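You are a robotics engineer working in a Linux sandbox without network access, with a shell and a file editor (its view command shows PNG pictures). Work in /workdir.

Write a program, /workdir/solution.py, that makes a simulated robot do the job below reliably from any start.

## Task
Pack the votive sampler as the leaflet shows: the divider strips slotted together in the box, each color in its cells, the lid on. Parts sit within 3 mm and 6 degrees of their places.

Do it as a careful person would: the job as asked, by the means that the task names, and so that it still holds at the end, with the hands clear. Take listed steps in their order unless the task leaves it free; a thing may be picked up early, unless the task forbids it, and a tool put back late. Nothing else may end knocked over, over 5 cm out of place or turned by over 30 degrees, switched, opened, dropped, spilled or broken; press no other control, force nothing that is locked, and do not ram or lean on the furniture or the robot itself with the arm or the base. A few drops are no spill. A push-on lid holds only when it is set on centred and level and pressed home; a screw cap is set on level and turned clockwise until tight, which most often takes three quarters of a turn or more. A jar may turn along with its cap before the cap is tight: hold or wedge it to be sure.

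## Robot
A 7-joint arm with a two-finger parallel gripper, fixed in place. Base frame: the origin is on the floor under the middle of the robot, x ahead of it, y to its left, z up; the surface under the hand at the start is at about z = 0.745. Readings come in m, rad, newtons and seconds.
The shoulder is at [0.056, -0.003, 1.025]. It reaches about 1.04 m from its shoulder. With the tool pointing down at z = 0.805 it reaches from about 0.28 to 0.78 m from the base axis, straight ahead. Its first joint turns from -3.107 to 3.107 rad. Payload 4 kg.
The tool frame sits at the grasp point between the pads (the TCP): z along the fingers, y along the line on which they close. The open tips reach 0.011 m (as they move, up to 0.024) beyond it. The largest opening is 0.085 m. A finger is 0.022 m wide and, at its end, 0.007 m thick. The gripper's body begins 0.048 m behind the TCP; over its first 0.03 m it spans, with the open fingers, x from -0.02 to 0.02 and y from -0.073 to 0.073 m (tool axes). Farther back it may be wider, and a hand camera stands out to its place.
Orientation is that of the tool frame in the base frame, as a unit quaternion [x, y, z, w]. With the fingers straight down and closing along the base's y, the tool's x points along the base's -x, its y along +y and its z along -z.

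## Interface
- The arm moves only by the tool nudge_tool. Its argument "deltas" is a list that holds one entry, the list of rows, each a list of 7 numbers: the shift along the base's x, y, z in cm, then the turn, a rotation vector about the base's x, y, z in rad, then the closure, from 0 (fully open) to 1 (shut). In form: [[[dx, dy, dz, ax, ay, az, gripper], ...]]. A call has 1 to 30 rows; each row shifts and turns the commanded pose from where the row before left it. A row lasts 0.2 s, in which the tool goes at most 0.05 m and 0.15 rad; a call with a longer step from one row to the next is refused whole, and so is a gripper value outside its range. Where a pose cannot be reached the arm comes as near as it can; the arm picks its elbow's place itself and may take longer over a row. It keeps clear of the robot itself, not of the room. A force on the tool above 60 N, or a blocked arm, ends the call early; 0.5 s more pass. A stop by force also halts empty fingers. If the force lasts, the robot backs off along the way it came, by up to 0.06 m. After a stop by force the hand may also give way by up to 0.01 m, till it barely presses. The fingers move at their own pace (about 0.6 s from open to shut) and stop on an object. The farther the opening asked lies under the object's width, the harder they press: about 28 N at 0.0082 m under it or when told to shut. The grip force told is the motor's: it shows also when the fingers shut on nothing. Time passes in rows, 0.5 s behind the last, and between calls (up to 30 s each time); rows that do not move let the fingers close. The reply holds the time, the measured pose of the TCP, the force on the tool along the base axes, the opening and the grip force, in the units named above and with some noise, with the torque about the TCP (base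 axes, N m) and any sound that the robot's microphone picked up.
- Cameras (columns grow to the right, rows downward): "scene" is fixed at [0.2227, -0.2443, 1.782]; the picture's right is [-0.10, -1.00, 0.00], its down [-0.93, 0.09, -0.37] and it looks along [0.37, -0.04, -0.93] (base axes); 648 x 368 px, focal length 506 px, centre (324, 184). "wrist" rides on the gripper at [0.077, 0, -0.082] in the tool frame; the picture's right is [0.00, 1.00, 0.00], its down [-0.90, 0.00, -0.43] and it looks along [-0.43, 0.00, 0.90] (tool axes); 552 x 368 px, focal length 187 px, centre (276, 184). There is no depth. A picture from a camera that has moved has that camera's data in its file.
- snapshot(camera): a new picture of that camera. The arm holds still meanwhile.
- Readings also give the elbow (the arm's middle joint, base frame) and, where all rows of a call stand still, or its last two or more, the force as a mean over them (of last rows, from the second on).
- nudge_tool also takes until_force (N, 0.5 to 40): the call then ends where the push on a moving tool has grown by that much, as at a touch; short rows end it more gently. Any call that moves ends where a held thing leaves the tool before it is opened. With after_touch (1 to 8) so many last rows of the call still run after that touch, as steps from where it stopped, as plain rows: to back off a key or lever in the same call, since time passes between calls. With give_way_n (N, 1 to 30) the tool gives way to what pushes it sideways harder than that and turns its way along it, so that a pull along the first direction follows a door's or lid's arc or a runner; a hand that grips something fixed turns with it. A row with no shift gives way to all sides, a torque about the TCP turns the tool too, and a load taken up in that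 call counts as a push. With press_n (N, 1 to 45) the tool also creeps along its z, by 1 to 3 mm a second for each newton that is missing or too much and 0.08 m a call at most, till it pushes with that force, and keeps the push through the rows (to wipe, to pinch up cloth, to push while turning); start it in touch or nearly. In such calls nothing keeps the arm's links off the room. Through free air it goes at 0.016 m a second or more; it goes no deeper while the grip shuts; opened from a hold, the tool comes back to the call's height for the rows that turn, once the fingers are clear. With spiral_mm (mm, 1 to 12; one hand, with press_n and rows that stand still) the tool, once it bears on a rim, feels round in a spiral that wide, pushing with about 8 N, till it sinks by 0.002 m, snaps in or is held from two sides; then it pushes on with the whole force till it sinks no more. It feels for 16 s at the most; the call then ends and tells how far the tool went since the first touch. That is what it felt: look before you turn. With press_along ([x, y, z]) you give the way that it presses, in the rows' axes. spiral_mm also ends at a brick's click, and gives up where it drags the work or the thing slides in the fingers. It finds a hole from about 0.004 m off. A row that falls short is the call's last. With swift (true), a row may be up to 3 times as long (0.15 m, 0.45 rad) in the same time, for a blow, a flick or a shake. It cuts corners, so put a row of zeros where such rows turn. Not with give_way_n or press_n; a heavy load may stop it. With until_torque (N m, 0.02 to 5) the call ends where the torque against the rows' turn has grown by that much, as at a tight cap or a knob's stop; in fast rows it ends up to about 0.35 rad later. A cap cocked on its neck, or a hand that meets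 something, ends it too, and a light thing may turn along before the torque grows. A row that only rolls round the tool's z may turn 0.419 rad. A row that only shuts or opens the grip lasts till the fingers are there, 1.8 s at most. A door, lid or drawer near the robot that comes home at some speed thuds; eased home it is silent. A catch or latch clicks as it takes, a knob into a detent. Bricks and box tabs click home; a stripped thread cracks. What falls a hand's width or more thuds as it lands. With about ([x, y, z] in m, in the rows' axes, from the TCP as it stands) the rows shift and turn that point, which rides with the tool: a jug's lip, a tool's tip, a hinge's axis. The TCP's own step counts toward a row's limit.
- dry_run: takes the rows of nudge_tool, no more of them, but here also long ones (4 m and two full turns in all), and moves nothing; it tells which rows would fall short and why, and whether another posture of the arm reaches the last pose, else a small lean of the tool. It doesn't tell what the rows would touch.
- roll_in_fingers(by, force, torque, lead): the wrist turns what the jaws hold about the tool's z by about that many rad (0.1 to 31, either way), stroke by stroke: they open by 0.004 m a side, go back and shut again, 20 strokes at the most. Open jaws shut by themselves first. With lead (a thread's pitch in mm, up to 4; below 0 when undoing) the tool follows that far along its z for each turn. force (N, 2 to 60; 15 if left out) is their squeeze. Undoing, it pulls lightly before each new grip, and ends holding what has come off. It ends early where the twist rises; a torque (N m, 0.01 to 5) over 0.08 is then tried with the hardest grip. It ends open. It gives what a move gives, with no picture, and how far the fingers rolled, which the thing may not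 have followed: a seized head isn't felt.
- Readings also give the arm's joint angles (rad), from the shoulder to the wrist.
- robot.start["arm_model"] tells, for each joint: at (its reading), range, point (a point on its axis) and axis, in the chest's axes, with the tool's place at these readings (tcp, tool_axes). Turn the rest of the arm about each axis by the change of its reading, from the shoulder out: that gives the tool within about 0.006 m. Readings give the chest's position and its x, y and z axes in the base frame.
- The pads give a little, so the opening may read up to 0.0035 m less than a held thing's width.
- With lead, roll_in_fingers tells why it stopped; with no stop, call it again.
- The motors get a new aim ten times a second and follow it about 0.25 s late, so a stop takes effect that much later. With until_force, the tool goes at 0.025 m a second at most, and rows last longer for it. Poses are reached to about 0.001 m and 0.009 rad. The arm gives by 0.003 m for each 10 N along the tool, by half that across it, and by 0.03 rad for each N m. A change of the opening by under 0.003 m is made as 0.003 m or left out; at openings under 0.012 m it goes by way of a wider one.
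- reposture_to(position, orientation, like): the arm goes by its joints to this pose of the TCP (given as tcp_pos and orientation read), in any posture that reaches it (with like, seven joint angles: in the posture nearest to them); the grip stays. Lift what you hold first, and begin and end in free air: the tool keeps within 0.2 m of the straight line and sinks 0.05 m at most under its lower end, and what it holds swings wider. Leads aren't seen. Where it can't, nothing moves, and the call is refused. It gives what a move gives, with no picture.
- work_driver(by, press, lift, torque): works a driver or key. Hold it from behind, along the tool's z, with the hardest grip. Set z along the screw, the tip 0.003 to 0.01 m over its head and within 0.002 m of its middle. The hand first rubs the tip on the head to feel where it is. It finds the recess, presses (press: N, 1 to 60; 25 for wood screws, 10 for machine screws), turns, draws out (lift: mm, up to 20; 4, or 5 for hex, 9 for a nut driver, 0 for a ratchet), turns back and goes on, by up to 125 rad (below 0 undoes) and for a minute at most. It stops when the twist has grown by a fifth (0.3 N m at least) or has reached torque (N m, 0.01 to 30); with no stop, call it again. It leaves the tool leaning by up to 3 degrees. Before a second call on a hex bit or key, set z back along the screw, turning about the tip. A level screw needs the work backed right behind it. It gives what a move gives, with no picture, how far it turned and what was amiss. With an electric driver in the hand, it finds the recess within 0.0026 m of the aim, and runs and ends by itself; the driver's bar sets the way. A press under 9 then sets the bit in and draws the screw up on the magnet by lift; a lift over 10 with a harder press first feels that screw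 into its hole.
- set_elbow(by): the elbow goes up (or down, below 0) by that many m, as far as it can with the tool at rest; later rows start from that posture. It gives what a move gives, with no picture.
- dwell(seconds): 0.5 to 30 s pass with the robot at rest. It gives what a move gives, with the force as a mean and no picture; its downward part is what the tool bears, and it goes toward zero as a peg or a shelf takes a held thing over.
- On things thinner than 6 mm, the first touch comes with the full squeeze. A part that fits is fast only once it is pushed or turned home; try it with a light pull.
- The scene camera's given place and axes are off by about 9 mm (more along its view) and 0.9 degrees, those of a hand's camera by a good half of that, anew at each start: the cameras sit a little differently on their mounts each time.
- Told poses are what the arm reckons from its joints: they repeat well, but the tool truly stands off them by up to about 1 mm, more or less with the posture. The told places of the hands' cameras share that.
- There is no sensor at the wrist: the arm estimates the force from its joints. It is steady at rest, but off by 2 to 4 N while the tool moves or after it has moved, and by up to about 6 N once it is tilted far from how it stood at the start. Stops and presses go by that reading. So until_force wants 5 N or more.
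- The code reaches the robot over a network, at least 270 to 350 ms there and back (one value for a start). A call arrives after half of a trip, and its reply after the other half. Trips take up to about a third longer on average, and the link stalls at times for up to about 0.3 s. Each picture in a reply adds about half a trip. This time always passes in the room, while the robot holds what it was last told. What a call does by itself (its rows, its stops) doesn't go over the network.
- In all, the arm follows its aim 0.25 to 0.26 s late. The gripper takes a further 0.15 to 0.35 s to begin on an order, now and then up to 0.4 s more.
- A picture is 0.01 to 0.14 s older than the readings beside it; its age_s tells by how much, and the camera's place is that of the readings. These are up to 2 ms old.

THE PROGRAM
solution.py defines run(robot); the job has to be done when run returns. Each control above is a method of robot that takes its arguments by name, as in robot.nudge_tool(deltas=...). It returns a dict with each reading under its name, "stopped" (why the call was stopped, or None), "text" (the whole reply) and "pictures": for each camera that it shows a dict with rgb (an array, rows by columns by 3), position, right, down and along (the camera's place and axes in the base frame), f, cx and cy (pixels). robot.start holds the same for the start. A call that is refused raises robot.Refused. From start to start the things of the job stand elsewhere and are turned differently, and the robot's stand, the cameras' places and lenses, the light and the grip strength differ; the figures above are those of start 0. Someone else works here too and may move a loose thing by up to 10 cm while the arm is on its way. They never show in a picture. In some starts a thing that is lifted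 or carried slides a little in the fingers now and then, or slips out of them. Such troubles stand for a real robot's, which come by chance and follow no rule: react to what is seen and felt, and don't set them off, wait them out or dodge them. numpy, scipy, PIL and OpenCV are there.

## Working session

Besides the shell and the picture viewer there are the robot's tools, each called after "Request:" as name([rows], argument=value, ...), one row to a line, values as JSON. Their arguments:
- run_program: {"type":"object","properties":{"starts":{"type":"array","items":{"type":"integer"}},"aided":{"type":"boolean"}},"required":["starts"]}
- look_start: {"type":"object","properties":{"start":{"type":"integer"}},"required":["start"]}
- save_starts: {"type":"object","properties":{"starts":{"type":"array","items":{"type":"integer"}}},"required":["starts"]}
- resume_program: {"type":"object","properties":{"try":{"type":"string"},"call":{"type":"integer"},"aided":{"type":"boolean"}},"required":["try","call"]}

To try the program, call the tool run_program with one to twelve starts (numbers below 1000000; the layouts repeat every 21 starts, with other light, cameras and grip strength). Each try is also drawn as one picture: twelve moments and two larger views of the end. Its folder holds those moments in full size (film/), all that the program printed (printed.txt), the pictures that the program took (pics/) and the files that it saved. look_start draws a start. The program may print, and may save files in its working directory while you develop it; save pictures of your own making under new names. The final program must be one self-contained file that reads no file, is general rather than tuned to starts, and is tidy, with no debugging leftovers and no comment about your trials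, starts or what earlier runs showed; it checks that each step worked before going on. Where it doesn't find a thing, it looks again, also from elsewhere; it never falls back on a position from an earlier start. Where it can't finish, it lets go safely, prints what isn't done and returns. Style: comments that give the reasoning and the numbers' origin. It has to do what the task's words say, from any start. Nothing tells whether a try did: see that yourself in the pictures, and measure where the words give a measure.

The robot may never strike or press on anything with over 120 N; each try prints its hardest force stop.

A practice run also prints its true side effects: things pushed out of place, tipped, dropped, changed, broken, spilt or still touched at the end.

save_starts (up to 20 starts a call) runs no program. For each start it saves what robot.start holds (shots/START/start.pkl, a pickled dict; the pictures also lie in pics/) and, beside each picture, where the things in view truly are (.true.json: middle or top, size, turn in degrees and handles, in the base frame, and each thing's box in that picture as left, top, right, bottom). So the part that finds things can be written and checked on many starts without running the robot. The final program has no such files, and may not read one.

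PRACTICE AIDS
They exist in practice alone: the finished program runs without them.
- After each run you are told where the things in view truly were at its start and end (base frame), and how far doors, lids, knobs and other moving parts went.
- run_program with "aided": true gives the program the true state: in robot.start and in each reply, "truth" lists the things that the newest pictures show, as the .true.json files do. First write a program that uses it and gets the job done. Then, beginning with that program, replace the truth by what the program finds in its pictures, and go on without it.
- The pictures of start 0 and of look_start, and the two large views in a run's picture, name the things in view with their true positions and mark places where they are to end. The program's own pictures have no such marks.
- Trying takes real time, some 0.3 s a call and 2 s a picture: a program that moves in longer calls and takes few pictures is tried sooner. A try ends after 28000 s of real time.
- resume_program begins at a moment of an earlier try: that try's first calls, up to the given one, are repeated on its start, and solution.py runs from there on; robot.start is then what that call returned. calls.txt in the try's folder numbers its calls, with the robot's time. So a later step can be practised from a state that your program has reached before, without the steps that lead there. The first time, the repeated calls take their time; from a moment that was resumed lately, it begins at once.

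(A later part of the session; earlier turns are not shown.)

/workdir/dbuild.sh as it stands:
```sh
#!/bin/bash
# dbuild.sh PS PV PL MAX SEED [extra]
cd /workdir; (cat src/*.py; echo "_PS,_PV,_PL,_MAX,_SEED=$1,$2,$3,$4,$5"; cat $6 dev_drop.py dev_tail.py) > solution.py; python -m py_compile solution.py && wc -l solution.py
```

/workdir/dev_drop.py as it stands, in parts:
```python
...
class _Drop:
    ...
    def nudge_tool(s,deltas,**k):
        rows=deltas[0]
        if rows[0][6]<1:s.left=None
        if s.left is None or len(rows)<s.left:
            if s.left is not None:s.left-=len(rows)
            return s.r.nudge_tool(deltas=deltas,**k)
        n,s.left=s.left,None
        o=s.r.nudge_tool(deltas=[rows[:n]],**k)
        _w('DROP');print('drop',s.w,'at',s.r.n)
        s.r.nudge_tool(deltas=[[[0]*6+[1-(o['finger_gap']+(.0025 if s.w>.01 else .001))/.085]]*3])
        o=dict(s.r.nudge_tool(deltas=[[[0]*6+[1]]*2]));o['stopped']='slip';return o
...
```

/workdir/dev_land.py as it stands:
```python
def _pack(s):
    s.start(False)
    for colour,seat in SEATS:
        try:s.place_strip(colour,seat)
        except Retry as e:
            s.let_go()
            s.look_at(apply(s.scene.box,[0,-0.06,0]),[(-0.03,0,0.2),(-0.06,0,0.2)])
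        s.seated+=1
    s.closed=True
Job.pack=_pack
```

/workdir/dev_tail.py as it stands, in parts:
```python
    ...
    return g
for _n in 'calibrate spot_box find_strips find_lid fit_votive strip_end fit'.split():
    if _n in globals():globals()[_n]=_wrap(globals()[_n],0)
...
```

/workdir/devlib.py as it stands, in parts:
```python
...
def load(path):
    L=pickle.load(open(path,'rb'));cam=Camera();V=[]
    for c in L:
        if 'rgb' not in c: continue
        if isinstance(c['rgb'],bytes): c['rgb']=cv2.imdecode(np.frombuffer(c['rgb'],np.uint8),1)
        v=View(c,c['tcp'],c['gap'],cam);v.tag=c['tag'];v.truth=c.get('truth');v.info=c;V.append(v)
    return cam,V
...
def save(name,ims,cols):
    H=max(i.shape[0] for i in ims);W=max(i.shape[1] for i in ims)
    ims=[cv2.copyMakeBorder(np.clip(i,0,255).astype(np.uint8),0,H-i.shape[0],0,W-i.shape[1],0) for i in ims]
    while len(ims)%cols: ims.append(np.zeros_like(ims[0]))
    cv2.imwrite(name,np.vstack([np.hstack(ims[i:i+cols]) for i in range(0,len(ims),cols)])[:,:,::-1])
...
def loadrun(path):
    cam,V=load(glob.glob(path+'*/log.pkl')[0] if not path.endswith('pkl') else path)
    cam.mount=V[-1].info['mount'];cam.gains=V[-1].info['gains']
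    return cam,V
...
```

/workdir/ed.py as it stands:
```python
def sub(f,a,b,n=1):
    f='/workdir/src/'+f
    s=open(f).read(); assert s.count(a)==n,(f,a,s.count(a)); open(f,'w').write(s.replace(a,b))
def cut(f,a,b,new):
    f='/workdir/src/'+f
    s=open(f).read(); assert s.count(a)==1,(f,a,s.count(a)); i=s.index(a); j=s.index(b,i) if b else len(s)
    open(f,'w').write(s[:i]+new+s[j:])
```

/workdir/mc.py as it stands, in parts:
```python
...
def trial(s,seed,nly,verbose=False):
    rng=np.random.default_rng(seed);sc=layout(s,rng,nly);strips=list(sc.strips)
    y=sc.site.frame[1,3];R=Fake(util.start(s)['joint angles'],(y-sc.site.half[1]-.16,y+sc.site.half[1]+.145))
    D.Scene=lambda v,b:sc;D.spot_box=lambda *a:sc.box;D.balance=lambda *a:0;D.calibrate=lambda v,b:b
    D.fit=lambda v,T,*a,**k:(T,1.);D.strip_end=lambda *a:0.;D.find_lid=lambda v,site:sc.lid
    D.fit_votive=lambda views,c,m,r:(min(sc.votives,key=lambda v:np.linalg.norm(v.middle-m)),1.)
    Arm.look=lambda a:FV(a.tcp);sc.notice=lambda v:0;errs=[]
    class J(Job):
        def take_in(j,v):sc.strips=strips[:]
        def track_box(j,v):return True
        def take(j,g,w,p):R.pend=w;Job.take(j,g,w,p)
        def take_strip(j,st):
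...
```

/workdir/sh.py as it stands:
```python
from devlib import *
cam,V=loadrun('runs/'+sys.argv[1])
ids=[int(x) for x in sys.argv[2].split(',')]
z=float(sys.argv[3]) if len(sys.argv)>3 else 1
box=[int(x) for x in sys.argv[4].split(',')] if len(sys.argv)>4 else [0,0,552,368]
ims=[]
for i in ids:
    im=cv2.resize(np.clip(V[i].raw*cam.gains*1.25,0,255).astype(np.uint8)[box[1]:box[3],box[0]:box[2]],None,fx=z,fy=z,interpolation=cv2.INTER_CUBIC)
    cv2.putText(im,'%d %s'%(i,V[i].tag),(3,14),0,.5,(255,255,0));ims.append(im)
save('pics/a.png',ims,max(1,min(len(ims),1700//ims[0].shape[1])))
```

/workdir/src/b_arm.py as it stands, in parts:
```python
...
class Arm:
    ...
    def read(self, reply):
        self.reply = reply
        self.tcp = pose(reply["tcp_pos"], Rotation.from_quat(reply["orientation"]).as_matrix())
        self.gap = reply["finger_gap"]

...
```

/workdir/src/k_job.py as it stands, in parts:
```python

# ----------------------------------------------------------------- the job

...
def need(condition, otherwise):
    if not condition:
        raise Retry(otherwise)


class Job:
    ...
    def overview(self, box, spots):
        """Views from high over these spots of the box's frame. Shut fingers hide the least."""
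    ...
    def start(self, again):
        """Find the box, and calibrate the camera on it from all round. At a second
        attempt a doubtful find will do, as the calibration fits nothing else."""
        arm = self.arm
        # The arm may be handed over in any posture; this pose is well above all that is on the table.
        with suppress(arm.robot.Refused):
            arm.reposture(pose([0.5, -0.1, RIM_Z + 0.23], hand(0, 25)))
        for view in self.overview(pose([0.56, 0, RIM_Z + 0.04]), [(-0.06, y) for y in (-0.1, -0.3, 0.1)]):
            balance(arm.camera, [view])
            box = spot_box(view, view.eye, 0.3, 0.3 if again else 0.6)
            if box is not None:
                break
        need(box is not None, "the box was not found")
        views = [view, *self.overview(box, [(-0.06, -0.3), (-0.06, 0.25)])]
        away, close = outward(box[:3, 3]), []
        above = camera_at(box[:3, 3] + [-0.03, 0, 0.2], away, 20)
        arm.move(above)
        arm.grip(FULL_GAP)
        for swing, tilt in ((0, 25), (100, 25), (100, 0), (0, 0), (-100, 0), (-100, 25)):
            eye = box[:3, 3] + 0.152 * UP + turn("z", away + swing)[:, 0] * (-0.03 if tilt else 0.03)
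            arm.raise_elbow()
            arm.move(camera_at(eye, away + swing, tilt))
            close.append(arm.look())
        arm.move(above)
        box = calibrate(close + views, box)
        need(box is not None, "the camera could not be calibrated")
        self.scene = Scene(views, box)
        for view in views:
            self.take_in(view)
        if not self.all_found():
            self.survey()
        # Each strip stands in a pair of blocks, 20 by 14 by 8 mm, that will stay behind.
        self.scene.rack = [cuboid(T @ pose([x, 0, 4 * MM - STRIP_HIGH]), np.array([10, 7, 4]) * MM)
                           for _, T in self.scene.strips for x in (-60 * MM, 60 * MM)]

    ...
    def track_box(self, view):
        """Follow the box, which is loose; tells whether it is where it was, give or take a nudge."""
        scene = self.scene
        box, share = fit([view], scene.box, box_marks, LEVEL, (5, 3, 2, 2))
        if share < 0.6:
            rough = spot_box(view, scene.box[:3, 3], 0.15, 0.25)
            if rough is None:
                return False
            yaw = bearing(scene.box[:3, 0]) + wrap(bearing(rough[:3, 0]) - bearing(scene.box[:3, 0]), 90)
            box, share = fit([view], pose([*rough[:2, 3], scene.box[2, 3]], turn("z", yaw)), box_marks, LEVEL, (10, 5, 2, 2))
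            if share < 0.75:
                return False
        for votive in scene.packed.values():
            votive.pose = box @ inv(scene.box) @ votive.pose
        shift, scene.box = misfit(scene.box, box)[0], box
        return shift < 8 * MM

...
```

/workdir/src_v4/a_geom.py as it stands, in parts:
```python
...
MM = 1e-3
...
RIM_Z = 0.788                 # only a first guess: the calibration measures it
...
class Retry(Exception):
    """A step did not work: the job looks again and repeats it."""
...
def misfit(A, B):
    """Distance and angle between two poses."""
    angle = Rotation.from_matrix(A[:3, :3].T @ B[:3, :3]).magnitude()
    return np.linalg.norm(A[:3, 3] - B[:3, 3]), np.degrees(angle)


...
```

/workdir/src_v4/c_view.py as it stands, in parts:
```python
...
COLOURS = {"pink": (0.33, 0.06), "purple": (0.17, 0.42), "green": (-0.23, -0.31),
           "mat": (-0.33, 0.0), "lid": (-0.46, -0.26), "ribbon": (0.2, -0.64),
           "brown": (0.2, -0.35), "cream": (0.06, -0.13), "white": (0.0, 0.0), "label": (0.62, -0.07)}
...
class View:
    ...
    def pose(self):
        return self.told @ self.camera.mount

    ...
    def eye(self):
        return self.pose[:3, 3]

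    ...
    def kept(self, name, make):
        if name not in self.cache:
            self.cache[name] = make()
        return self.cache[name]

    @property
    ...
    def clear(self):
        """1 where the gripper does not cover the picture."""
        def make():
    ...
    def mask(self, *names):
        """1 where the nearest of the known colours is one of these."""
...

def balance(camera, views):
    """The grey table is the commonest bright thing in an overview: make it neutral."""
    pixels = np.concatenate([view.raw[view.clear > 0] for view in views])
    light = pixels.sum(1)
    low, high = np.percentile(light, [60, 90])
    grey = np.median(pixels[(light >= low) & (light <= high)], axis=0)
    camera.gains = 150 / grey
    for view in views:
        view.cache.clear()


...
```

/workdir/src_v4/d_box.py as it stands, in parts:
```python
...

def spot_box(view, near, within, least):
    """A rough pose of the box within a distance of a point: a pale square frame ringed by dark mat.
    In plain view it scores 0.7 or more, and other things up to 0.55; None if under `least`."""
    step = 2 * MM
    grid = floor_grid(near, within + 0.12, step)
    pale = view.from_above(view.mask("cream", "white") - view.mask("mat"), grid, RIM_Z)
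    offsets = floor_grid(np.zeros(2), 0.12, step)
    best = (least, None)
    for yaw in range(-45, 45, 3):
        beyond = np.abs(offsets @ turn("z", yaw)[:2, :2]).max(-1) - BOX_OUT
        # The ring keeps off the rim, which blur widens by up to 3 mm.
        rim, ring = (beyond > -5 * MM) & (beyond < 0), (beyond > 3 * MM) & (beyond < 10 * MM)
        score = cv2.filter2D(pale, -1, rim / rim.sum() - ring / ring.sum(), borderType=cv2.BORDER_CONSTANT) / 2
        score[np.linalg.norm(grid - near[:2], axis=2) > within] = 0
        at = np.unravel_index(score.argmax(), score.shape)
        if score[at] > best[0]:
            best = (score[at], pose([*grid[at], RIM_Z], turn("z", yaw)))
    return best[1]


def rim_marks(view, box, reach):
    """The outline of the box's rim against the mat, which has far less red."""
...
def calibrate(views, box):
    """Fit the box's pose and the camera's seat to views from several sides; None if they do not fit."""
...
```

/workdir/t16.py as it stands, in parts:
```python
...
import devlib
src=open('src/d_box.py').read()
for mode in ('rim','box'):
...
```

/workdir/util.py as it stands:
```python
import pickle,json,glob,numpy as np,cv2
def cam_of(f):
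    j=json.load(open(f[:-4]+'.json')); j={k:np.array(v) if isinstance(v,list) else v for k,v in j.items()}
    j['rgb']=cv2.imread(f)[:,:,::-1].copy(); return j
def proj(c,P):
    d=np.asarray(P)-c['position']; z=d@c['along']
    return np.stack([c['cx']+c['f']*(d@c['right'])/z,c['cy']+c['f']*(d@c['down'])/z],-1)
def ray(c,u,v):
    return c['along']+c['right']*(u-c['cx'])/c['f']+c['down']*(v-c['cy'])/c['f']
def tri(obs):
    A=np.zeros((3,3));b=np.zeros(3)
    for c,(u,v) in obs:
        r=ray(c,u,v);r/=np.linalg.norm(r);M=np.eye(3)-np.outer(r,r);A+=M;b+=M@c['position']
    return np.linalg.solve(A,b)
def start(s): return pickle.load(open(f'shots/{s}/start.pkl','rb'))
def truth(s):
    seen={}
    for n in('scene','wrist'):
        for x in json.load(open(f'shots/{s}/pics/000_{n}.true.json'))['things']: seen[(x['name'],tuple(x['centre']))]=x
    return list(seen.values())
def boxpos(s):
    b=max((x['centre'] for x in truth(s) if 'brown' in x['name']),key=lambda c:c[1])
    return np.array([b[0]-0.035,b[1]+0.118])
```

Request:
run_program(starts=[116,1001,1002,1004,1007,1013], aided=true)

```text
start 116: the program ran to its end; ended at 55 s after 28 calls; force stops 0; side effects: none; picture: runs/024_start116/film.png
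truly, at the start (base frame, m): brown divider strip middle [0.615, -0.228, 0.768], turned 0.0 degrees; white divider strip middle [0.615, -0.261, 0.768], turned 0.0 degrees; brown divider strip middle [0.615, -0.294, 0.768], turned 0.0 degrees; white divider strip middle [0.615, -0.327, 0.768], turned 0.0 degrees; pink votive middle [0.492, 0.022, 0.779], turned 145.0 degrees; pink votive middle [0.588, 0.113, 0.779], turned -173.0 degrees; pink votive middle [0.589, 0.232, 0.779], turned -65.0 degrees; green votive middle [0.44, 0.102, 0.77], turned 100.0 degrees; green votive middle [0.728, -0.046, 0.779], turned 21.0 degrees; green votive middle [0.748, 0.205, 0.779], turned -5.0 degrees; purple votive middle [0.516, 0.237, 0.779], turned -83.0 degrees; purple votive middle [0.74, 0.027, 0.779], turned 43.0 degrees; purple votive middle [0.666, 0.086, 0.779], turned -66.0 degrees; window lid middle [0.547, -0.506, 0.792], turned 28.0 degrees; sampler box middle [0.58, -0.11, 0.771], turned -90.0 degrees; sampler packing board middle [0.625, -0.11, 0.754], turned -90.0 degrees
truly, at the end (base frame, m): brown divider strip middle [0.615, -0.228, 0.768], turned 0.0 degrees; white divider strip middle [0.615, -0.261, 0.768], turned 0.0 degrees; brown divider strip middle [0.615, -0.294, 0.768], turned 0.0 degrees; white divider strip middle [0.615, -0.327, 0.768], turned 0.0 degrees; pink votive middle [0.492, 0.022, 0.779], turned 145.0 degrees; pink votive middle [0.588, 0.113, 0.779], turned -173.0 degrees; pink votive middle [0.589, 0.232, 0.779], turned -65.0 degrees; green votive middle [0.44, 0.102, 0.77], turned 100.0 degrees; green votive middle [0.728, -0.046, 0.779], turned 21.0 degrees; green votive middle [0.748, 0.205, 0.779], turned -5.0 degrees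; purple votive middle [0.516, 0.237, 0.779], turned -83.0 degrees; purple votive middle [0.74, 0.027, 0.779], turned 43.0 degrees; purple votive middle [0.666, 0.086, 0.779], turned -66.0 degrees; window lid middle [0.547, -0.506, 0.792], turned 28.0 degrees; sampler box middle [0.58, -0.11, 0.771], turned -90.0 degrees; sampler packing board middle [0.625, -0.11, 0.754], turned -90.0 degrees
start 28 the camera could not be calibrated
 in run
    def run(robot):_run0(_Drop(robot))
                   ~~~~~^^^^^^^^^^^^^^
  File "solution.py", line 1584, in run
    trouble = job.pack()
  File "solution.py", line 1593, in _pack
    s.start(False)
    ~~~~~~~^^^^^^^
  File "solution.py", line 1674, in g
    try:o=f(*a,**k)
          ~^^^^^^^^
  File "solution.py", line 1236, in start
    need(box is not None, "the camera could not be calibrated")
    ~~~~^^^^^^^^^^^^^^^^^^^^^^^^^^^^^^^^^^^^^^^^^^^^^^^^^^^^^^^
  File "solution.py", line 1124, in need
    raise Retry(otherwise)
<run_path>.Retry: the camera could not be calibrated

start 1001: the program ran to its end; ended at 226 s after 128 calls; force stops 0; side effects: none; picture: runs/024_start1001/film.png
truly, at the start (base frame, m): brown divider strip middle [0.615, -0.228, 0.768], turned 0.0 degrees; white divider strip middle [0.615, -0.261, 0.768], turned 0.0 degrees; brown divider strip middle [0.615, -0.294, 0.768], turned 0.0 degrees; white divider strip middle [0.615, -0.327, 0.768], turned 0.0 degrees; pink votive middle [0.46, 0.066, 0.77], turned 4.0 degrees; pink votive middle [0.725, -0.058, 0.779], turned 60.0 degrees; pink votive middle [0.607, 0.148, 0.779], turned 120.0 degrees; green votive middle [0.53, 0.147, 0.779], turned 131.0 degrees; green votive middle [0.69, 0.025, 0.779],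 turned -90.0 degrees; green votive middle [0.818, 0.21, 0.765], turned -82.0 degrees; purple votive middle [0.613, 0.255, 0.779], turned 126.0 degrees; purple votive middle [0.622, 0.043, 0.779], turned -180.0 degrees; purple votive middle [0.69, 0.1, 0.779], turned -90.0 degrees; window lid middle [0.591, -0.485, 0.794], turned 174.0 degrees; sampler box middle [0.58, -0.11, 0.771], turned -90.0 degrees; sampler packing board middle [0.625, -0.11, 0.754], turned -90.0 degrees
truly, at the end (base frame, m): brown divider strip middle [0.615, -0.228, 0.768], turned 0.0 degrees; white divider strip middle [0.58, -0.085, 0.788], turned 0.0 degrees; brown divider strip middle [0.615, -0.294, 0.773], turned 0.0 degrees; white divider strip middle [0.616, -0.327, 0.773], turned 0.0 degrees; pink votive middle [0.46, 0.066, 0.77], turned 4.0 degrees; pink votive middle [0.725, -0.058, 0.779], turned 60.0 degrees; pink votive middle [0.607, 0.148, 0.779], turned 120.0 degrees; green votive middle [0.53, 0.147, 0.779], turned 131.0 degrees; green votive middle [0.69, 0.025, 0.779], turned -90.0 degrees; green votive middle [0.818, 0.21, 0.765], turned -82.0 degrees; purple votive middle [0.613, 0.255, 0.779], turned 126.0 degrees; purple votive middle [0.622, 0.043, 0.779], turned -180.0 degrees; purple votive middle [0.69, 0.1, 0.779], turned -90.0 degrees; window lid middle [0.591, -0.485, 0.794], turned 174.0 degrees; sampler box middle [0.58, -0.11, 0.771], turned -90.0 degrees; sampler packing board middle [0.625, -0.11, 0.754], turned -90.0 degrees
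drop 0.003 at 41
place_strip 43 the arm was stopped on its way
drop 0.003 at 62
place_strip 64 the arm was stopped on its way
drop 0.003 at 88
place_strip 96 the white strip does not sit in its place
drop 0.003 at 116
place_strip 118 the arm was stopped on its way
The sampler is packed.

start 1002: the program ran to its end; ended at 248 s after 139 calls; force stops 0; side effects: none; picture: runs/024_start1002/film.png
truly, at the start (base frame, m): brown divider strip middle [0.665, -0.228, 0.768], turned 0.0 degrees; white divider strip middle [0.665, -0.261, 0.768], turned 0.0 degrees; brown divider strip middle [0.665, -0.294, 0.768], turned 0.0 degrees; white divider strip middle [0.665, -0.327, 0.768], turned 0.0 degrees; pink votive middle [0.656, 0.238, 0.779], turned -137.0 degrees; pink votive middle [0.637, 0.082, 0.779], turned 4.0 degrees; pink votive middle [0.572, 0.273, 0.779], turned -98.0 degrees; green votive middle [0.559, 0.089, 0.779], turned 48.0 degrees; green votive middle [0.78, -0.14, 0.779], turned 115.0 degrees; green votive middle [0.773, 0.181, 0.779], turned -91.0 degrees; purple votive middle [0.368, 0.143, 0.77], turned -33.0 degrees; purple votive middle [0.665, 0.025, 0.779], turned -90.0 degrees; purple votive middle [0.74, 0.1, 0.779], turned -90.0 degrees; window lid middle [0.624, -0.527, 0.794], turned -111.0 degrees; sampler box middle [0.63, -0.11, 0.771], turned -90.0 degrees; sampler packing board middle [0.675, -0.11, 0.754], turned -90.0 degrees
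truly, at the end (base frame, m): brown divider strip middle [0.655, -0.109, 0.772], turned 90.0 degrees; white divider strip middle [0.63, -0.085, 0.772], turned 0.0 degrees; brown divider strip middle [0.665, -0.294, 0.768], turned 0.0 degrees; white divider strip middle [0.629, -0.134, 0.772], turned 0.0 degrees; pink votive middle [0.656, 0.238, 0.779], turned -137.0 degrees; pink votive middle [0.637, 0.082, 0.779], turned 4.0 degrees; pink votive middle [0.572, 0.273, 0.779], turned -97.0 degrees; green votive middle [0.559, 0.089, 0.779], turned 48.0 degrees; green votive middle [0.78, -0.14, 0.779], turned 115.0 degrees; green votive middle [0.773, 0.181, 0.779], turned -91.0 degrees; purple votive middle [0.368, 0.143, 0.77], turned -33.0 degrees; purple votive middle [0.665, 0.025, 0.779], turned -90.0 degrees; purple votive middle [0.74, 0.1, 0.779], turned -90.0 degrees; window lid middle [0.624, -0.527, 0.794], turned -111.0 degrees; sampler box middle [0.63, -0.11, 0.771], turned -90.0 degrees; sampler packing board middle [0.675, -0.11, 0.754], turned -90.0 degrees
drop 0.003 at 40
drop 0.003 at 78
place_strip 80 the arm was stopped on its way
drop 0.003 at 101
The sampler is packed.

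start 1004: the program ran to its end; ended at 261 s after 147 calls; force stops 0; side effects: none; picture: runs/024_start1004/film.png
truly, at the start (base frame, m): brown divider strip middle [0.615, -0.278, 0.768], turned 0.0 degrees; white divider strip middle [0.615, -0.311, 0.768], turned 0.0 degrees; brown divider strip middle [0.615, -0.344, 0.768], turned 0.0 degrees; white divider strip middle [0.615, -0.377, 0.768], turned 0.0 degrees; pink votive middle [0.442, 0.088, 0.77], turned 91.0 degrees; pink votive middle [0.665, 0.035, 0.779], turned -95.0 degrees; pink votive middle [0.569, 0.138, 0.779], turned 53.0 degrees; green votive middle [0.648, 0.098, 0.779], turned -79.0 degrees; green votive middle [0.714, -0.145, 0.779], turned 2.0 degrees; green votive middle [0.701, 0.175, 0.779], turned 117.0 degrees; purple votive middle [0.344, 0.051, 0.77], turned 127.0 degrees; purple votive middle [0.615, -0.025, 0.779], turned -90.0 degrees; purple votive middle [0.729, 0.037, 0.779], turned -169.0 degrees; window lid middle [0.606, -0.559, 0.794], turned -101.0 degrees; sampler box middle [0.58, -0.16, 0.771], turned -90.0 degrees; sampler packing board middle [0.625, -0.16, 0.754], turned -90.0 degrees
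truly, at the end (base frame, m): brown divider strip middle [0.614, -0.278, 0.768], turned 0.0 degrees; white divider strip middle [0.58, -0.135, 0.772], turned 0.0 degrees; brown divider strip middle [0.555, -0.16, 0.772], turned 90.0 degrees; white divider strip middle [0.58, -0.185, 0.772], turned 0.0 degrees; pink votive middle [0.442, 0.088, 0.77], turned 91.0 degrees; pink votive middle [0.665, 0.035, 0.779], turned -95.0 degrees; pink votive middle [0.569, 0.138, 0.779], turned 53.0 degrees; green votive middle [0.648, 0.098, 0.779], turned -79.0 degrees; green votive middle [0.714, -0.145, 0.779], turned 2.0 degrees; green votive middle [0.701, 0.175, 0.779], turned 117.0 degrees; purple votive middle [0.344, 0.051, 0.77], turned 127.0 degrees; purple votive middle [0.615, -0.025, 0.779], turned -90.0 degrees; window lid middle [0.606, -0.559, 0.794], turned -101.0 degrees; sampler box middle [0.58, -0.16, 0.771], turned -90.0 degrees; sampler packing board middle [0.625, -0.16, 0.754], turned -90.0 degrees; votive sampler leaflet middle [0.881, -0.175, 0.878], turned -91.0 degrees
drop 0.003 at 49
place_strip 51 the arm was stopped on its way
drop 0.003 at 98
The sampler is packed.

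start 1007: the program ran to its end; ended at 223 s after 121 calls; force stops 0; side effects: none; picture: runs/024_start1007/film.png
truly, at the start (base frame, m): brown divider strip middle [0.615, -0.328, 0.768], turned 0.0 degrees; white divider strip middle [0.615, -0.361, 0.768], turned 0.0 degrees; brown divider strip middle [0.615, -0.394, 0.768], turned 0.0 degrees; white divider strip middle [0.615, -0.427, 0.768], turned 0.0 degrees; pink votive middle [0.511, -0.062, 0.779], turned 1.0 degrees; pink votive middle [0.607, -0.06, 0.779], turned -131.0 degrees; pink votive middle [0.555, 0.081, 0.779], turned 91.0 degrees; green votive middle [0.629, 0.099, 0.779], turned -133.0 degrees; green votive middle [0.702, -0.055, 0.779], turned 80.0 degrees; green votive middle [0.816, 0.127, 0.765], turned -94.0 degrees; purple votive middle [0.374, 0.063, 0.77], turned 141.0 degrees; purple votive middle [0.741, -0.199, 0.779], turned 158.0 degrees; purple votive middle [0.711, 0.005, 0.779], turned 92.0 degrees; window lid middle [0.579, -0.605, 0.794], turned 36.0 degrees; sampler box middle [0.58, -0.21, 0.771], turned -90.0 degrees; sampler packing board middle [0.625, -0.21, 0.754], turned -90.0 degrees
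truly, at the end (base frame, m): brown divider strip middle [0.615, -0.328, 0.768], turned 0.0 degrees; white divider strip middle [0.579, -0.186, 0.772], turned 0.0 degrees; brown divider strip middle [0.616, -0.394, 0.773], turned 0.0 degrees; white divider strip middle [0.579, -0.236, 0.772], turned 0.0 degrees; pink votive middle [0.511, -0.062, 0.779], turned 1.0 degrees; pink votive middle [0.555, 0.081, 0.779], turned 91.0 degrees; green votive middle [0.629, 0.099, 0.779], turned -133.0 degrees; purple votive middle [0.374, 0.063, 0.77], turned 141.0 degrees; purple votive middle [0.741, -0.199, 0.779], turned 158.0 degrees; window lid middle [0.579, -0.605, 0.794], turned 36.0 degrees; sampler box middle [0.579, -0.21, 0.771], turned -90.0 degrees; sampler packing board middle [0.625, -0.21, 0.754], turned -90.0 degrees; votive sampler leaflet middle [0.88, -0.21, 0.878], turned -90.0 degrees
drop 0.003 at 39
place_strip 41 the arm was stopped on its way
drop 0.003 at 63
place_strip 65 the arm was stopped on its way
drop 0.003 at 88
The sampler is packed.

start 1013: the program ran to its end; ended at 280 s after 155 calls; force stops 0; side effects: none; picture: runs/024_start1013/film.png
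truly, at the start (base frame, m): brown divider strip middle [0.615, -0.228, 0.768], turned 0.0 degrees; white divider strip middle [0.615, -0.261, 0.768], turned 0.0 degrees; brown divider strip middle [0.615, -0.294, 0.768], turned 0.0 degrees; white divider strip middle [0.615, -0.327, 0.768], turned 0.0 degrees; pink votive middle [0.607, 0.261, 0.779], turned 83.0 degrees; pink votive middle [0.67, 0.017, 0.779], turned -86.0 degrees; pink votive middle [0.521, 0.188, 0.779], turned -112.0 degrees; green votive middle [0.462, 0.111, 0.773], turned -28.0 degrees; green votive middle [0.604, 0.037, 0.779], turned -8.0 degrees; green votive middle [0.762, 0.235, 0.779], turned -121.0 degrees; purple votive middle [0.548, 0.113, 0.779], turned -98.0 degrees; purple votive middle [0.705, -0.045, 0.779], turned -176.0 degrees; purple votive middle [0.712, 0.098, 0.779], turned 71.0 degrees; window lid middle [0.546, -0.487, 0.794], turned -115.0 degrees; sampler box middle [0.58, -0.11, 0.771], turned -90.0 degrees; sampler packing board middle [0.625, -0.11, 0.754], turned -90.0 degrees
truly, at the end (base frame, m): brown divider strip middle [0.606, -0.11, 0.772], turned 90.0 degrees; white divider strip middle [0.58, -0.085, 0.772], turned 0.0 degrees; brown divider strip middle [0.556, -0.11, 0.772], turned 90.0 degrees; white divider strip middle [0.581, -0.135, 0.772], turned 0.0 degrees; pink votive middle [0.607, 0.261, 0.779], turned 83.0 degrees; pink votive middle [0.521, 0.188, 0.779], turned -112.0 degrees; green votive middle [0.462, 0.111, 0.773], turned -28.0 degrees; green votive middle [0.762, 0.235, 0.779], turned -121.0 degrees; purple votive middle [0.705, -0.045, 0.779], turned -176.0 degrees; window lid middle [0.546, -0.487, 0.794], turned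 -115.0 degrees; sampler box middle [0.581, -0.11, 0.771], turned -90.0 degrees; sampler packing board middle [0.625, -0.11, 0.754], turned -90.0 degrees; votive sampler leaflet middle [0.88, -0.11, 0.878], turned -90.0 degrees
drop 0.003 at 65
drop 0.003 at 131
The sampler is packed.
```

```bash
cd /workdir && grep -v '^ *move' runs/024_start116/dev.log | sed -E 's/ M \[.*\] gap/ gap/; s/ F \[.*\] gap/ gap/' | cut -c1-130 | head -34; python sh.py 024_start116 0,1,2,3,4,5,6,7,8 1
```

```text
> start  False
  #1 repos   t=7.6 H[500.1 -100.1 1018.5|0.1 25.0 0.1] gap 85.2 0.1 J [-32, 7, -16, 111, -8, 39, 23] 
  #2 nudge 2  t=9.8 H[500.1 -99.9 1018.6|0.1 25.0 -0.0] gap 0.0 22.9 J [-32, 7, -16, 111, -8, 39, 23] 
  #3 nudge 1  t=10.9 H[500.1 -99.8 1017.2|0.1 25.0 -0.0] gap 0.0 22.5 J [-32, 7, -16, 111, -8, 39, 23] 
  #4 look v0 overview
  < spot_box v0 [ 0.535 -0.0998 1.1095] 0.3 = None
  #5 nudge 6  t=13.9 H[499.8 -300.7 1017.4|-0.1 25.1 0.0] gap 0.0 22.5 J [-54, 21, -14, 93, -16, 49, 50] 
  #6 look v1 overview
  < spot_box v1 [ 0.5346 -0.3001 1.1095] 0.3 = T[582.6 -128.1 788.0|0.0 0.0 0.0]
  #7 nudge 2  t=16.1 H[500.0 -300.3 1017.5|-0.2 25.0 -0.2] gap 0.0 22.8 J [-54, 20, -14, 93, -16, 49, 50] 
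  #8 nudge 4  t=17.7 H[522.8 -428.9 977.0|-0.2 25.0 0.1] gap 0.0 22.3 J [-59, 37, -12, 74, -15, 55, 57] 
  #9 look v2 overview
  #10 nudge 18  t=22.7 H[522.2 122.5 977.9|-0.2 25.2 -0.1] gap 0.0 22.8 J [23, 13, 3, 112, 15, 33, -31] 
  #11 look v3 overview
  #12 nudge 7  t=25.5 H[509.4 -117.7 883.8|-14.0 19.9 0.3] gap 0.0 22.1 J [-16, 22, -1, 118, -1, 20, 2] 
  #13 nudge 2  t=27.5 H[509.3 -117.2 884.7|-14.0 19.8 -0.0] gap 85.2 0.0 J [-16, 22, -1, 118, -1, 20, 1] 
  #14 nudge 2  t=28.8 H[519.5 -112.3 833.5|-13.7 25.2 -0.2] gap 85.2 0.0 J [-14, 28, 0, 125, 0, 1, 1] 
  #15 look v4 start
  #16 nudge 13  t=32.8 H[577.6 -192.7 833.3|86.5 25.4 -0.3] gap 85.2 0.1 J [-56, 66, -57, 67, 27, 73, 96] 
  #17 look v5 start
  #18 set_e   t=36.1 H[577.9 -192.4 833.3|86.2 25.0 -0.2] gap 85.2 0.0 J [-37, 53, -9, 69, -16, 71, 124] 
  #19 nudge 4  t=37.9 H[579.9 -176.2 858.3|86.0 0.2 0.1] gap 85.2 0.2 J [-17, 42, 3, 80, -3, 58, 107] 
  #20 look v6 start
  #21 nudge 13  t=41.9 H[537.0 -116.9 857.8|-13.8 0.0 -0.1] gap 85.2 0.0 J [5, 38, 30, 94, -22, 54, 19] 
  #22 look v7 start
  #23 nudge 13  t=45.8 H[602.3 -85.2 857.7|-114.0 0.1 0.1] gap 85.2 0.1 J [19, 51, 54, 81, -43, 69, -74] 
  #24 look v8 start
  #25 set_e   t=48.6 H[601.7 -85.6 857.9|-113.8 0.1 0.1] gap 85.2 0.0 J [3, 43, 21, 81, -16, 59, -92] 
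  #26 nudge 4  t=50.4 H[609.0 -68.5 833.5|-113.9 24.9 0.0] gap 85.2 0.0 J [20, 56, 32, 69, -3, 69, -111] 
  #27 look v9 start
  #28 nudge 14  t=54.6 H[509.5 -117.8 885.4|-13.4 20.1 -0.7] gap 85.2 0.1 J [-23, 22, -11, 118, 13, 20, -12] 
  < calibrate (v4,v5,v6,v7,v8,v9,v1,v2,v3) T[582.6 -128.1 788.0|0.0 0.0 0.0] = None
  ! start Retry('the camera could not be calibrated')
Traceback (most recent call last):
```

View /workdir/pics/a.png

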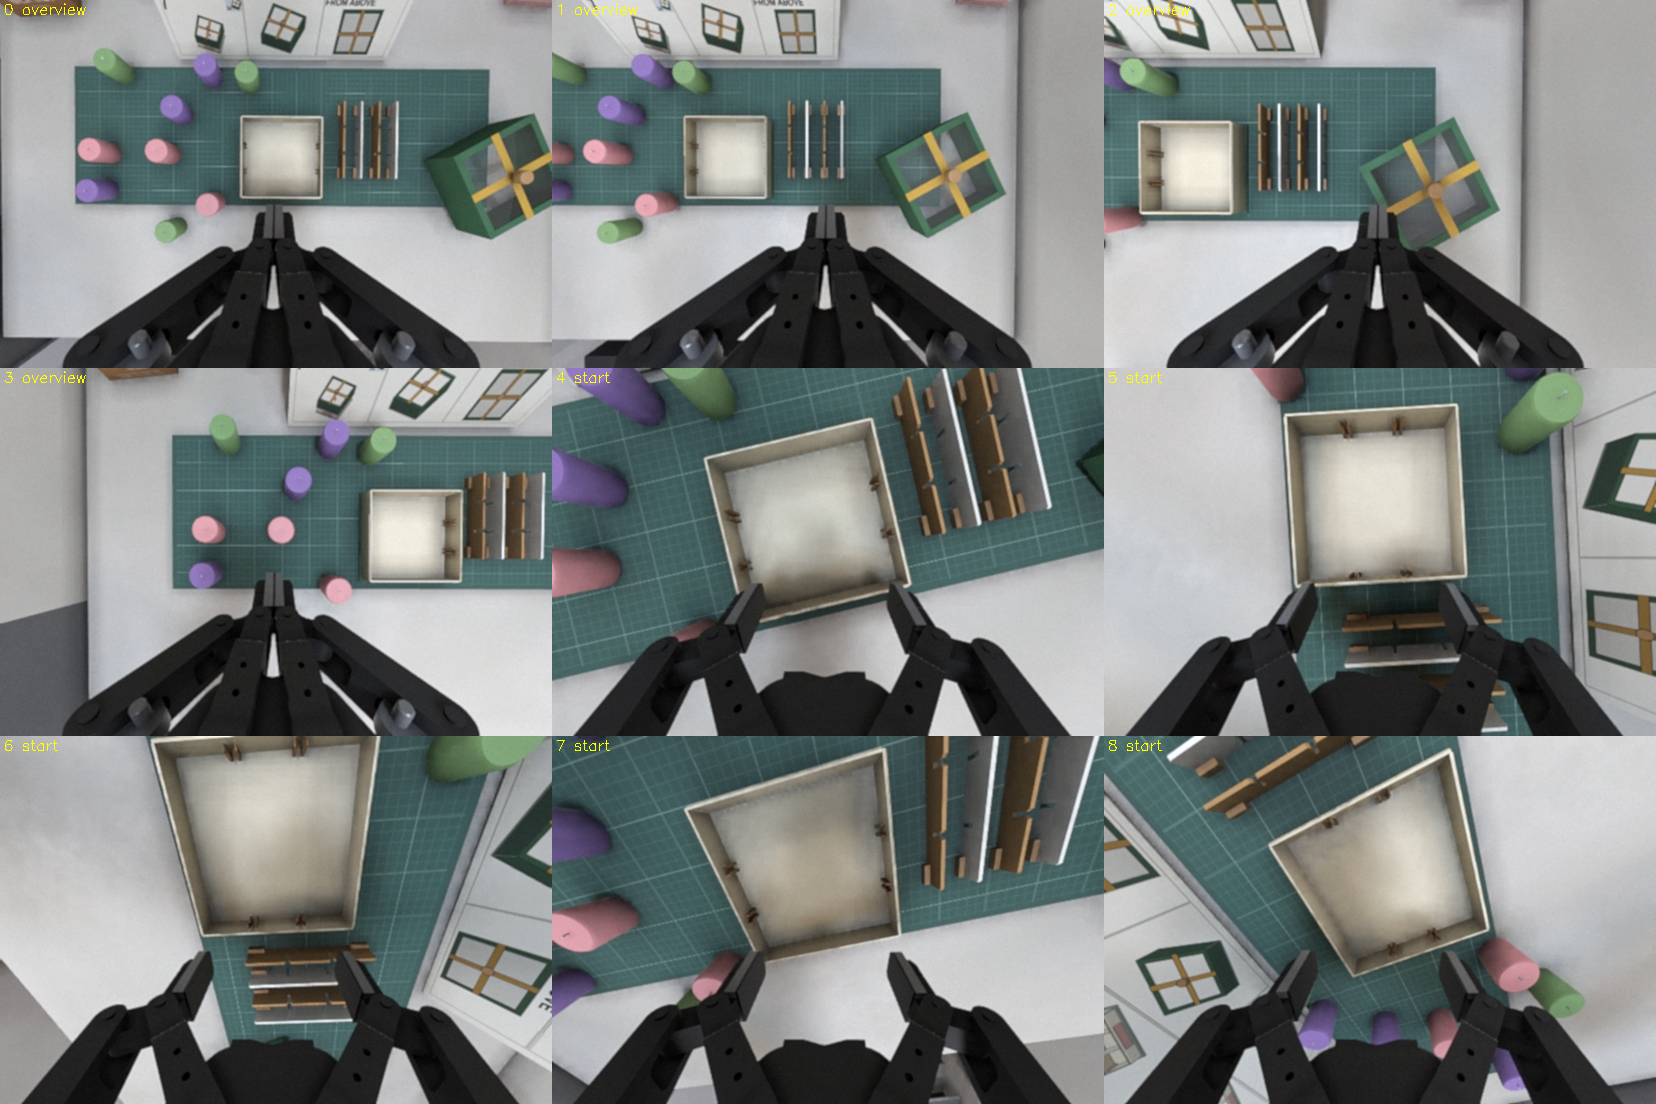

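```bash
cd /workdir && cat t33.py; cat > t41.py <<'E'
from devlib import *
cam,V=load('runs/024_start116/log.pkl');balance(cam,V[:1]);print(cam.gains)
v=V[0];names=list(COLOURS);v.mask('mat');lab=v.cache['labels']
pal=np.array([[255,150,170],[150,80,220],[120,220,80],[0,110,110],[0,80,0],[255,220,0],[150,90,30],[240,230,170],[255,255,255],[255,0,0]])
c=lambda im:cv2.resize(np.uint8(im[90:220,215:345].clip(0,255)),None,fx=5,fy=5,interpolation=cv2.INTER_NEAREST)
save('pics/a.png',[c(v.rgb*1.3),c(pal[lab])],2)
E
python t41.py
```

```text
from devlib import *
import util
def scores(view,truth,r0,r1):
    step=2*MM;grid=floor_grid(view.eye,.42,step)
    pale=view.from_above(view.mask("cream","white")-view.mask("mat"),grid,RIM_Z);offsets=floor_grid(np.zeros(2),.12,step);best=np.zeros_like(pale)
    for yaw in range(-45,45,3):
        beyond=np.abs(offsets@turn("z",yaw)[:2,:2]).max(-1)-BOX_OUT
        rim,ring=(beyond>-5*MM)&(beyond<0),(beyond>r0*MM)&(beyond<r1*MM)
        best=np.maximum(best,cv2.filter2D(pale,-1,rim/rim.sum()-ring/ring.sum(),borderType=cv2.BORDER_CONSTANT)/2)
    d=np.linalg.norm(grid-truth,axis=2);at=np.unravel_index(best.argmax(),best.shape)
    return best[d<.015].max(),best[d>.03].max(),d[at]*1e3
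for run in sorted(glob.glob('runs/01[0247]_*'))[int(sys.argv[1])::2]:
    cam,V=loadrun(run+'/log.pkl');cam.mount=np.eye(4);v=V[0];balance(cam,[v]);s=int(run.split('start')[1])
    t=util.boxpos(s) if s<20 else np.array([.58,-.21])
    print(run[5:],' | '.join('%.2f %.2f %.0f'%scores(v,t,*r) for r in ((0,7),(3,10),(5,12))))
[0.8671 0.8929 0.8721]
```

View /workdir/pics/a.png

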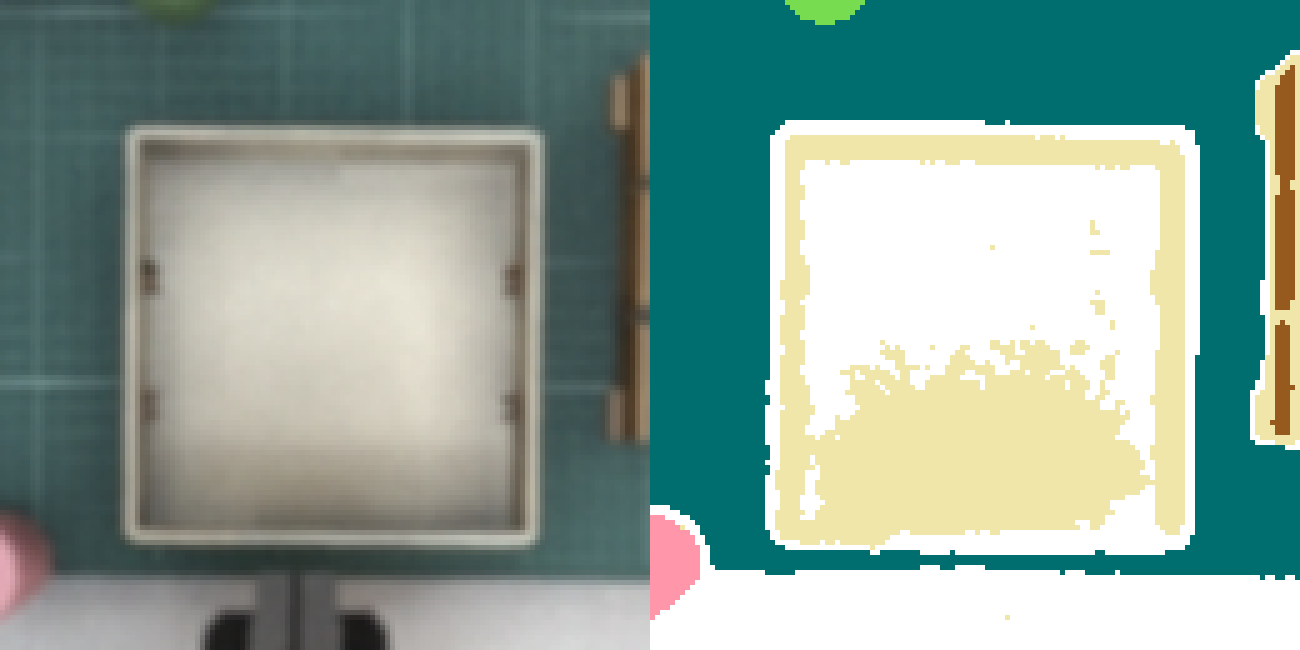

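```bash
cd /workdir && cat > t42.py <<'E'
from devlib import *
cam,V=load('runs/024_start116/log.pkl');balance(cam,V[:1]);print(V[0].f)
for v in V:
    print(v.tag,[ (lambda b:None if b is None else (b[:2,3]*1e3).round().tolist())(spot_box(v,np.array([.58,-.11,0]),.05,l)) for l in (.3,.5,.6,.7)])
for p in ([.58,-.11],[.5826,-.128],[.59,-.12],[.57,-.1]):
    cam.mount=np.eye(4)
    for v in V:v.cache.clear()
    b=calibrate(V[4:10]+V[1:4],pose([*p,RIM_Z]))
    print(p,None if b is None else b[:3,3],cam.mount[:3,3]*1e3,np.degrees(Rotation.from_matrix(cam.mount[:3,:3]).as_rotvec()))
M=[]
for run in sorted(glob.glob('runs/01[789]_*')+glob.glob('runs/024_*')):
    L=pickle.load(open(run+'/log.pkl','rb'));m=L[-1]['mount'];M.append([*m[:3,3]*1e3,*np.degrees(Rotation.from_matrix(m[:3,:3]).as_rotvec())])
M=np.array(M);print(M.std(0),np.abs(M).max(0))
E
python t42.py
```

```text
187.2
overview [[582.0, -104.0], None, None, None]
overview [[584.0, -128.0], [584.0, -128.0], [584.0, -128.0], None]
overview [[572.0, -146.0], [572.0, -146.0], None, None]
overview [[570.0, -84.0], None, None, None]
start [[564.0, -98.0], None, None, None]
start [[566.0, -132.0], None, None, None]
start [[568.0, -108.0], None, None, None]
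start [[562.0, -100.0], None, None, None]
start [[572.0, -96.0], None, None, None]
start [[570.0, -124.0], None, None, None]
[0.58, -0.11] [ 0.58   -0.1106  0.7878] [  1.1021  -0.1382 -25.8865] [-0.2208 -0.029  -0.2521]
[0.5826, -0.128] None [ 2.8518  5.4948 10.5092] [ 4.0376 -0.979   1.1758]
[0.59, -0.12] None [  4.3316   1.1442 -10.2124] [ 1.1193 -1.1392  0.2943]
[0.57, -0.1] [ 0.58   -0.1106  0.7878] [  1.102   -0.138  -25.8862] [-0.2207 -0.0289 -0.2521]
[3.3448 2.6002 5.5956 0.3435 0.2347 0.2882] [ 9.0957  5.1314 12.7985  0.8685  0.6801  0.8003]
```

```bash
cd /workdir && python - <<'E'
from ed import *
sub('d_box.py','''def spot_box(view, near, within, least):
    """A rough pose of the box within a distance of a point: a pale square frame ringed by dark mat.
    In plain view it scores 0.7 or more, and other things up to 0.55; None if under `least`."""''','''def spot_box(view, near, within):
    """A rough pose of the box within a distance of a point, with a score: a pale square frame
    ringed by dark mat. In plain view it scores 0.7 or more, and other things up to 0.55."""''')
sub('d_box.py','best = (least, None)','best = (-1.0, None)')
sub('d_box.py','''    return best[1]


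def rim_marks''','''    return best


def first_sight(view):
    """spot_box() before the calibration. The camera's seat is least certain along
    its view, which changes the box's size in the picture: leave it where that fits best."""
    finds = []
    for offset in np.array([0, -10, 10, -20, 20, -30, 30]) * MM:
        view.camera.mount = pose([0, 0, offset])
        view.cache.clear()
        score, box = spot_box(view, view.eye, 0.3)
        finds.append((score, box, offset))
    # A smaller ring always stays on the mat, so an offset has to earn its place.
    score, box, offset = max(finds, key=lambda find: find[0] - 2 * abs(find[2]))
    view.camera.mount = pose([0, 0, offset])
    return score, box


def rim_marks''')
sub('k_job.py','''            box = spot_box(view, view.eye, 0.3, 0.3 if again else 0.6)
            if box is not None:
                break
        need(box is not None, "the box was not found")
        views = [view, *self.overview(box, [(-0.06, -0.3), (-0.06, 0.25)])]
''','''            score, box = first_sight(view)
            if score > (0.3 if again else 0.6):
                break
        else:
            raise Retry("the box was not found")
        views = list(self.overview(box, [(-0.06, 0), (-0.06, -0.3), (-0.06, 0.25)]))
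        # From straight above, no outer wall is taken for the rim.
        _, box = first_sight(views[0])
''')
sub('k_job.py','''            rough = spot_box(view, scene.box[:3, 3], 0.15, 0.25)
            if rough is None:
''','''            score, rough = spot_box(view, scene.box[:3, 3], 0.15)
            if score < 0.25:
''')
E
cat > t43.py <<'E'
from devlib import *
for run in sorted(glob.glob('runs/01[789]_*')+glob.glob('runs/024_*'))[int(sys.argv[1])::2]:
    if run.endswith('019_start116'):continue
    cam,V=loadrun(run+'/log.pkl');m=cam.mount;v=V[0];balance(cam,[v])
    sc=[]
    if '024_start116' in run:m=pose([.0011,0,-.0259])
    cam.mount=m;v.cache.clear();_,b0=spot_box(v,v.eye,.3)
    for o in (-30,-20,-10,0,10,20,30):
        cam.mount=pose([0,0,o*MM]);v.cache.clear();s,b=spot_box(v,v.eye,.3);sc.append('%.2f%s'%(s,' ' if misfit(b,b0)[0]<.03 else '!'))
    s,b=first_sight(v)
    print(run[5:].ljust(13),'true %5.1f'%(m[2,3]*1e3),*sc,'-> %d'%(cam.mount[2,3]*1e3),((b-b0)[:2,3]*1e3).round(),'y %.0f'%(b0[1,3]*1e3))
E
(python t43.py 0 > /tmp/a0 & python t43.py 1 > /tmp/a1; wait); cat /tmp/a0 /tmp/a1
```

```text
017_start14   true   5.2 0.52  0.54  0.71  0.93  0.85  0.48  0.46  -> 0 [-3.  4.] y -110
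017_start17   true  -8.9 0.52  0.73  0.94  0.85  0.49  0.43  0.47  -> -10 [4. 2.] y -160
017_start3    true  -2.4 0.51  0.52  0.78  0.96  0.81  0.48  0.45  -> 0 [-1.  0.] y -209
018_start20   true   8.0 0.54! 0.55! 0.52  0.78  0.98  0.77  0.47  -> 10 [-3. -0.] y -208
018_start22   true   2.7 0.52  0.52  0.66  0.88  0.90  0.54  0.41  -> 0 [-1.  4.] y -110
018_start25   true   6.1 0.54  0.54  0.68  0.88  0.89  0.52  0.45  -> 0 [-5. -6.] y -159
018_start27   true   4.4 0.51  0.53  0.74  0.95  0.85  0.56  0.45  -> 0 [9. 1.] y -208
019_start113  true   3.8 0.52  0.52  0.61  0.76  0.83  0.73  0.62  -> 10 [-5. -1.] y 88
019_start115  true   9.9 0.51  0.52  0.51  0.69  0.94  0.90  0.50  -> 10 [ 4. -2.] y -161
019_start117  true  -4.5 0.50  0.60  0.80  0.92  0.70  0.50  0.44  -> 0 [-1.  6.] y -258
019_start119  true  -6.7 0.55  0.77  0.94  0.80  0.46  0.45  0.45  -> -10 [-2. -9.] y -111
019_start121  true  -6.0 0.51  0.58  0.85  0.96  0.71  0.46  0.45  -> 0 [-1. -6.] y -160
019_start123  true   1.7 0.52  0.52  0.70  0.94  0.91  0.55  0.46  -> 0 [5. 4.] y -60
024_start1001 true   1.3 0.54  0.58  0.81  0.95  0.71  0.46  0.45  -> 0 [-3. -2.] y -110
024_start1004 true -10.6 0.57  0.78  0.90  0.71  0.42  0.43  0.42  -> -10 [-4.  2.] y -161
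024_start1013 true  -4.2 0.52  0.58  0.83  0.92  0.68  0.41  0.45  -> 0 [-3. -4.] y -110
017_start16   true  -0.4 0.51  0.58  0.86  0.98  0.73  0.46  0.45  -> 0 [-1. -1.] y -159
017_start20   true   0.0 0.56! 0.55! 0.52  0.75  0.95  0.80  0.51  -> 10 [-0.  4.] y -212
017_start9    true  -6.7 0.54  0.67  0.87  0.89  0.54  0.40  0.44  -> 0 [-3. -1.] y -112
018_start21   true  -2.4 0.51  0.52  0.68  0.88  0.80  0.55  0.42  -> 0 [-1. -0.] y -258
018_start23   true  -4.1 0.51  0.64  0.90  0.95  0.66  0.46  0.45  -> 0 [-5.  3.] y -158
018_start26   true  -5.1 0.51  0.69  0.92  0.87  0.50  0.40  0.45  -> -10 [5. 3.] y -110
018_start28   true  12.8 0.52  0.57! 0.53! 0.68  0.94  0.88  0.56  -> 10 [-1.  9.] y -208
019_start114  true   6.6 0.52  0.52  0.62  0.90  0.93  0.57  0.43  -> 10 [4. 3.] y -110
019_start118  true   4.9 0.51  0.51  0.74  0.97  0.88  0.52  0.46  -> 0 [-4. -5.] y -159
019_start120  true  -4.3 0.51  0.56  0.83  0.97  0.75  0.47  0.45  -> 0 [-0.  2.] y -112
019_start122  true   1.8 0.52  0.53  0.71  0.92  0.82  0.47  0.44  -> 0 [ -2. -10.] y -160
019_start124  true  -5.5 0.51  0.66  0.92  0.94  0.63  0.46  0.45  -> 0 [-4. -4.] y -159
024_start1002 true  -5.4 0.51  0.67  0.91  0.94  0.63  0.46  0.44  -> 0 [5. 1.] y -110
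024_start1007 true   2.4 0.56! 0.52! 0.60  0.87  0.90  0.56  0.43  -> 10 [-5. -4.] y -210
024_start116  true -25.9 0.81  0.90  0.67  0.42  0.44  0.43  0.43  -> -20 [-0.  1.] y -111
```

```bash
cd /workdir && python - <<'E'
from ed import *
cut('d_box.py','def first_sight(view):','def rim_marks','''def first_sight(view):
    """spot_box() before the calibration. The camera's seat is least certain along
    its view, which changes the box's size in the picture: leave it where that fits best."""
    finds = []
    for offset in range(-30, 31, 10):
        view.camera.mount = pose([0, 0, offset * MM])
        finds.append((*spot_box(view, view.eye, 0.3), view.camera.mount))
    score, box, view.camera.mount = max(finds, key=lambda find: find[0])
    return score, box


''')
sub('d_box.py','''    for view in views:
        view.cache.clear()
''','')
sub('c_view.py','''        if name not in self.cache:
            self.cache[name] = make()
        return self.cache[name]
''','''        """A derived image, made once for each state of the camera's calibration."""
        key = (name, self.camera.mount.tobytes(), self.camera.gains.tobytes())
        if key not in self.cache:
            self.cache[key] = make()
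        return self.cache[key]
''')
cut('c_view.py','def balance(camera, views):','# ------','''def balance(view):
    """The grey table is the commonest bright thing in an overview: make it neutral."""
    pixels = view.raw[view.clear > 0]
    light = pixels.sum(1)
    low, high = np.percentile(light, [60, 90])
    view.camera.gains = 150 / np.median(pixels[(light >= low) & (light <= high)], axis=0)


''')
sub('k_job.py','balance(arm.camera, [view])','balance(view)')
s=open('mc.py').read().replace('D.spot_box=lambda *a:sc.box','D.first_sight=lambda *a:(1,sc.box)');open('mc.py','w').write(s)
s=open('dev_drop.py').read().replace("(.0025 if s.w>.01 else .001)",".004");open('dev_drop.py','w').write(s)
s=open('dev_tail.py').read().replace("calibrate spot_box","calibrate first_sight");open('dev_tail.py','w').write(s)
E
python - <<'E'
from devlib import *
cam,V=load('runs/024_start116/log.pkl');balance(V[0]);t=time.time();s,b=first_sight(V[0]);print(s,b[:3,3],cam.mount[:3,3],time.time()-t)
b=calibrate(V[4:10]+V[:1]+V[2:4],b);print(b[:3,3],cam.mount[:3,3],time.time()-t)
E
./dbuild.sh 0.8 0 0 4 0 dev_land.py
```

```text
0.8996065 [ 0.5812 -0.1098  0.788 ] [ 0.    0.   -0.02] 2.4878814220428467
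[ 0.58   -0.1106  0.7878] [ 0.0011 -0.0001 -0.0259] 5.314368724822998
1707 solution.py
```

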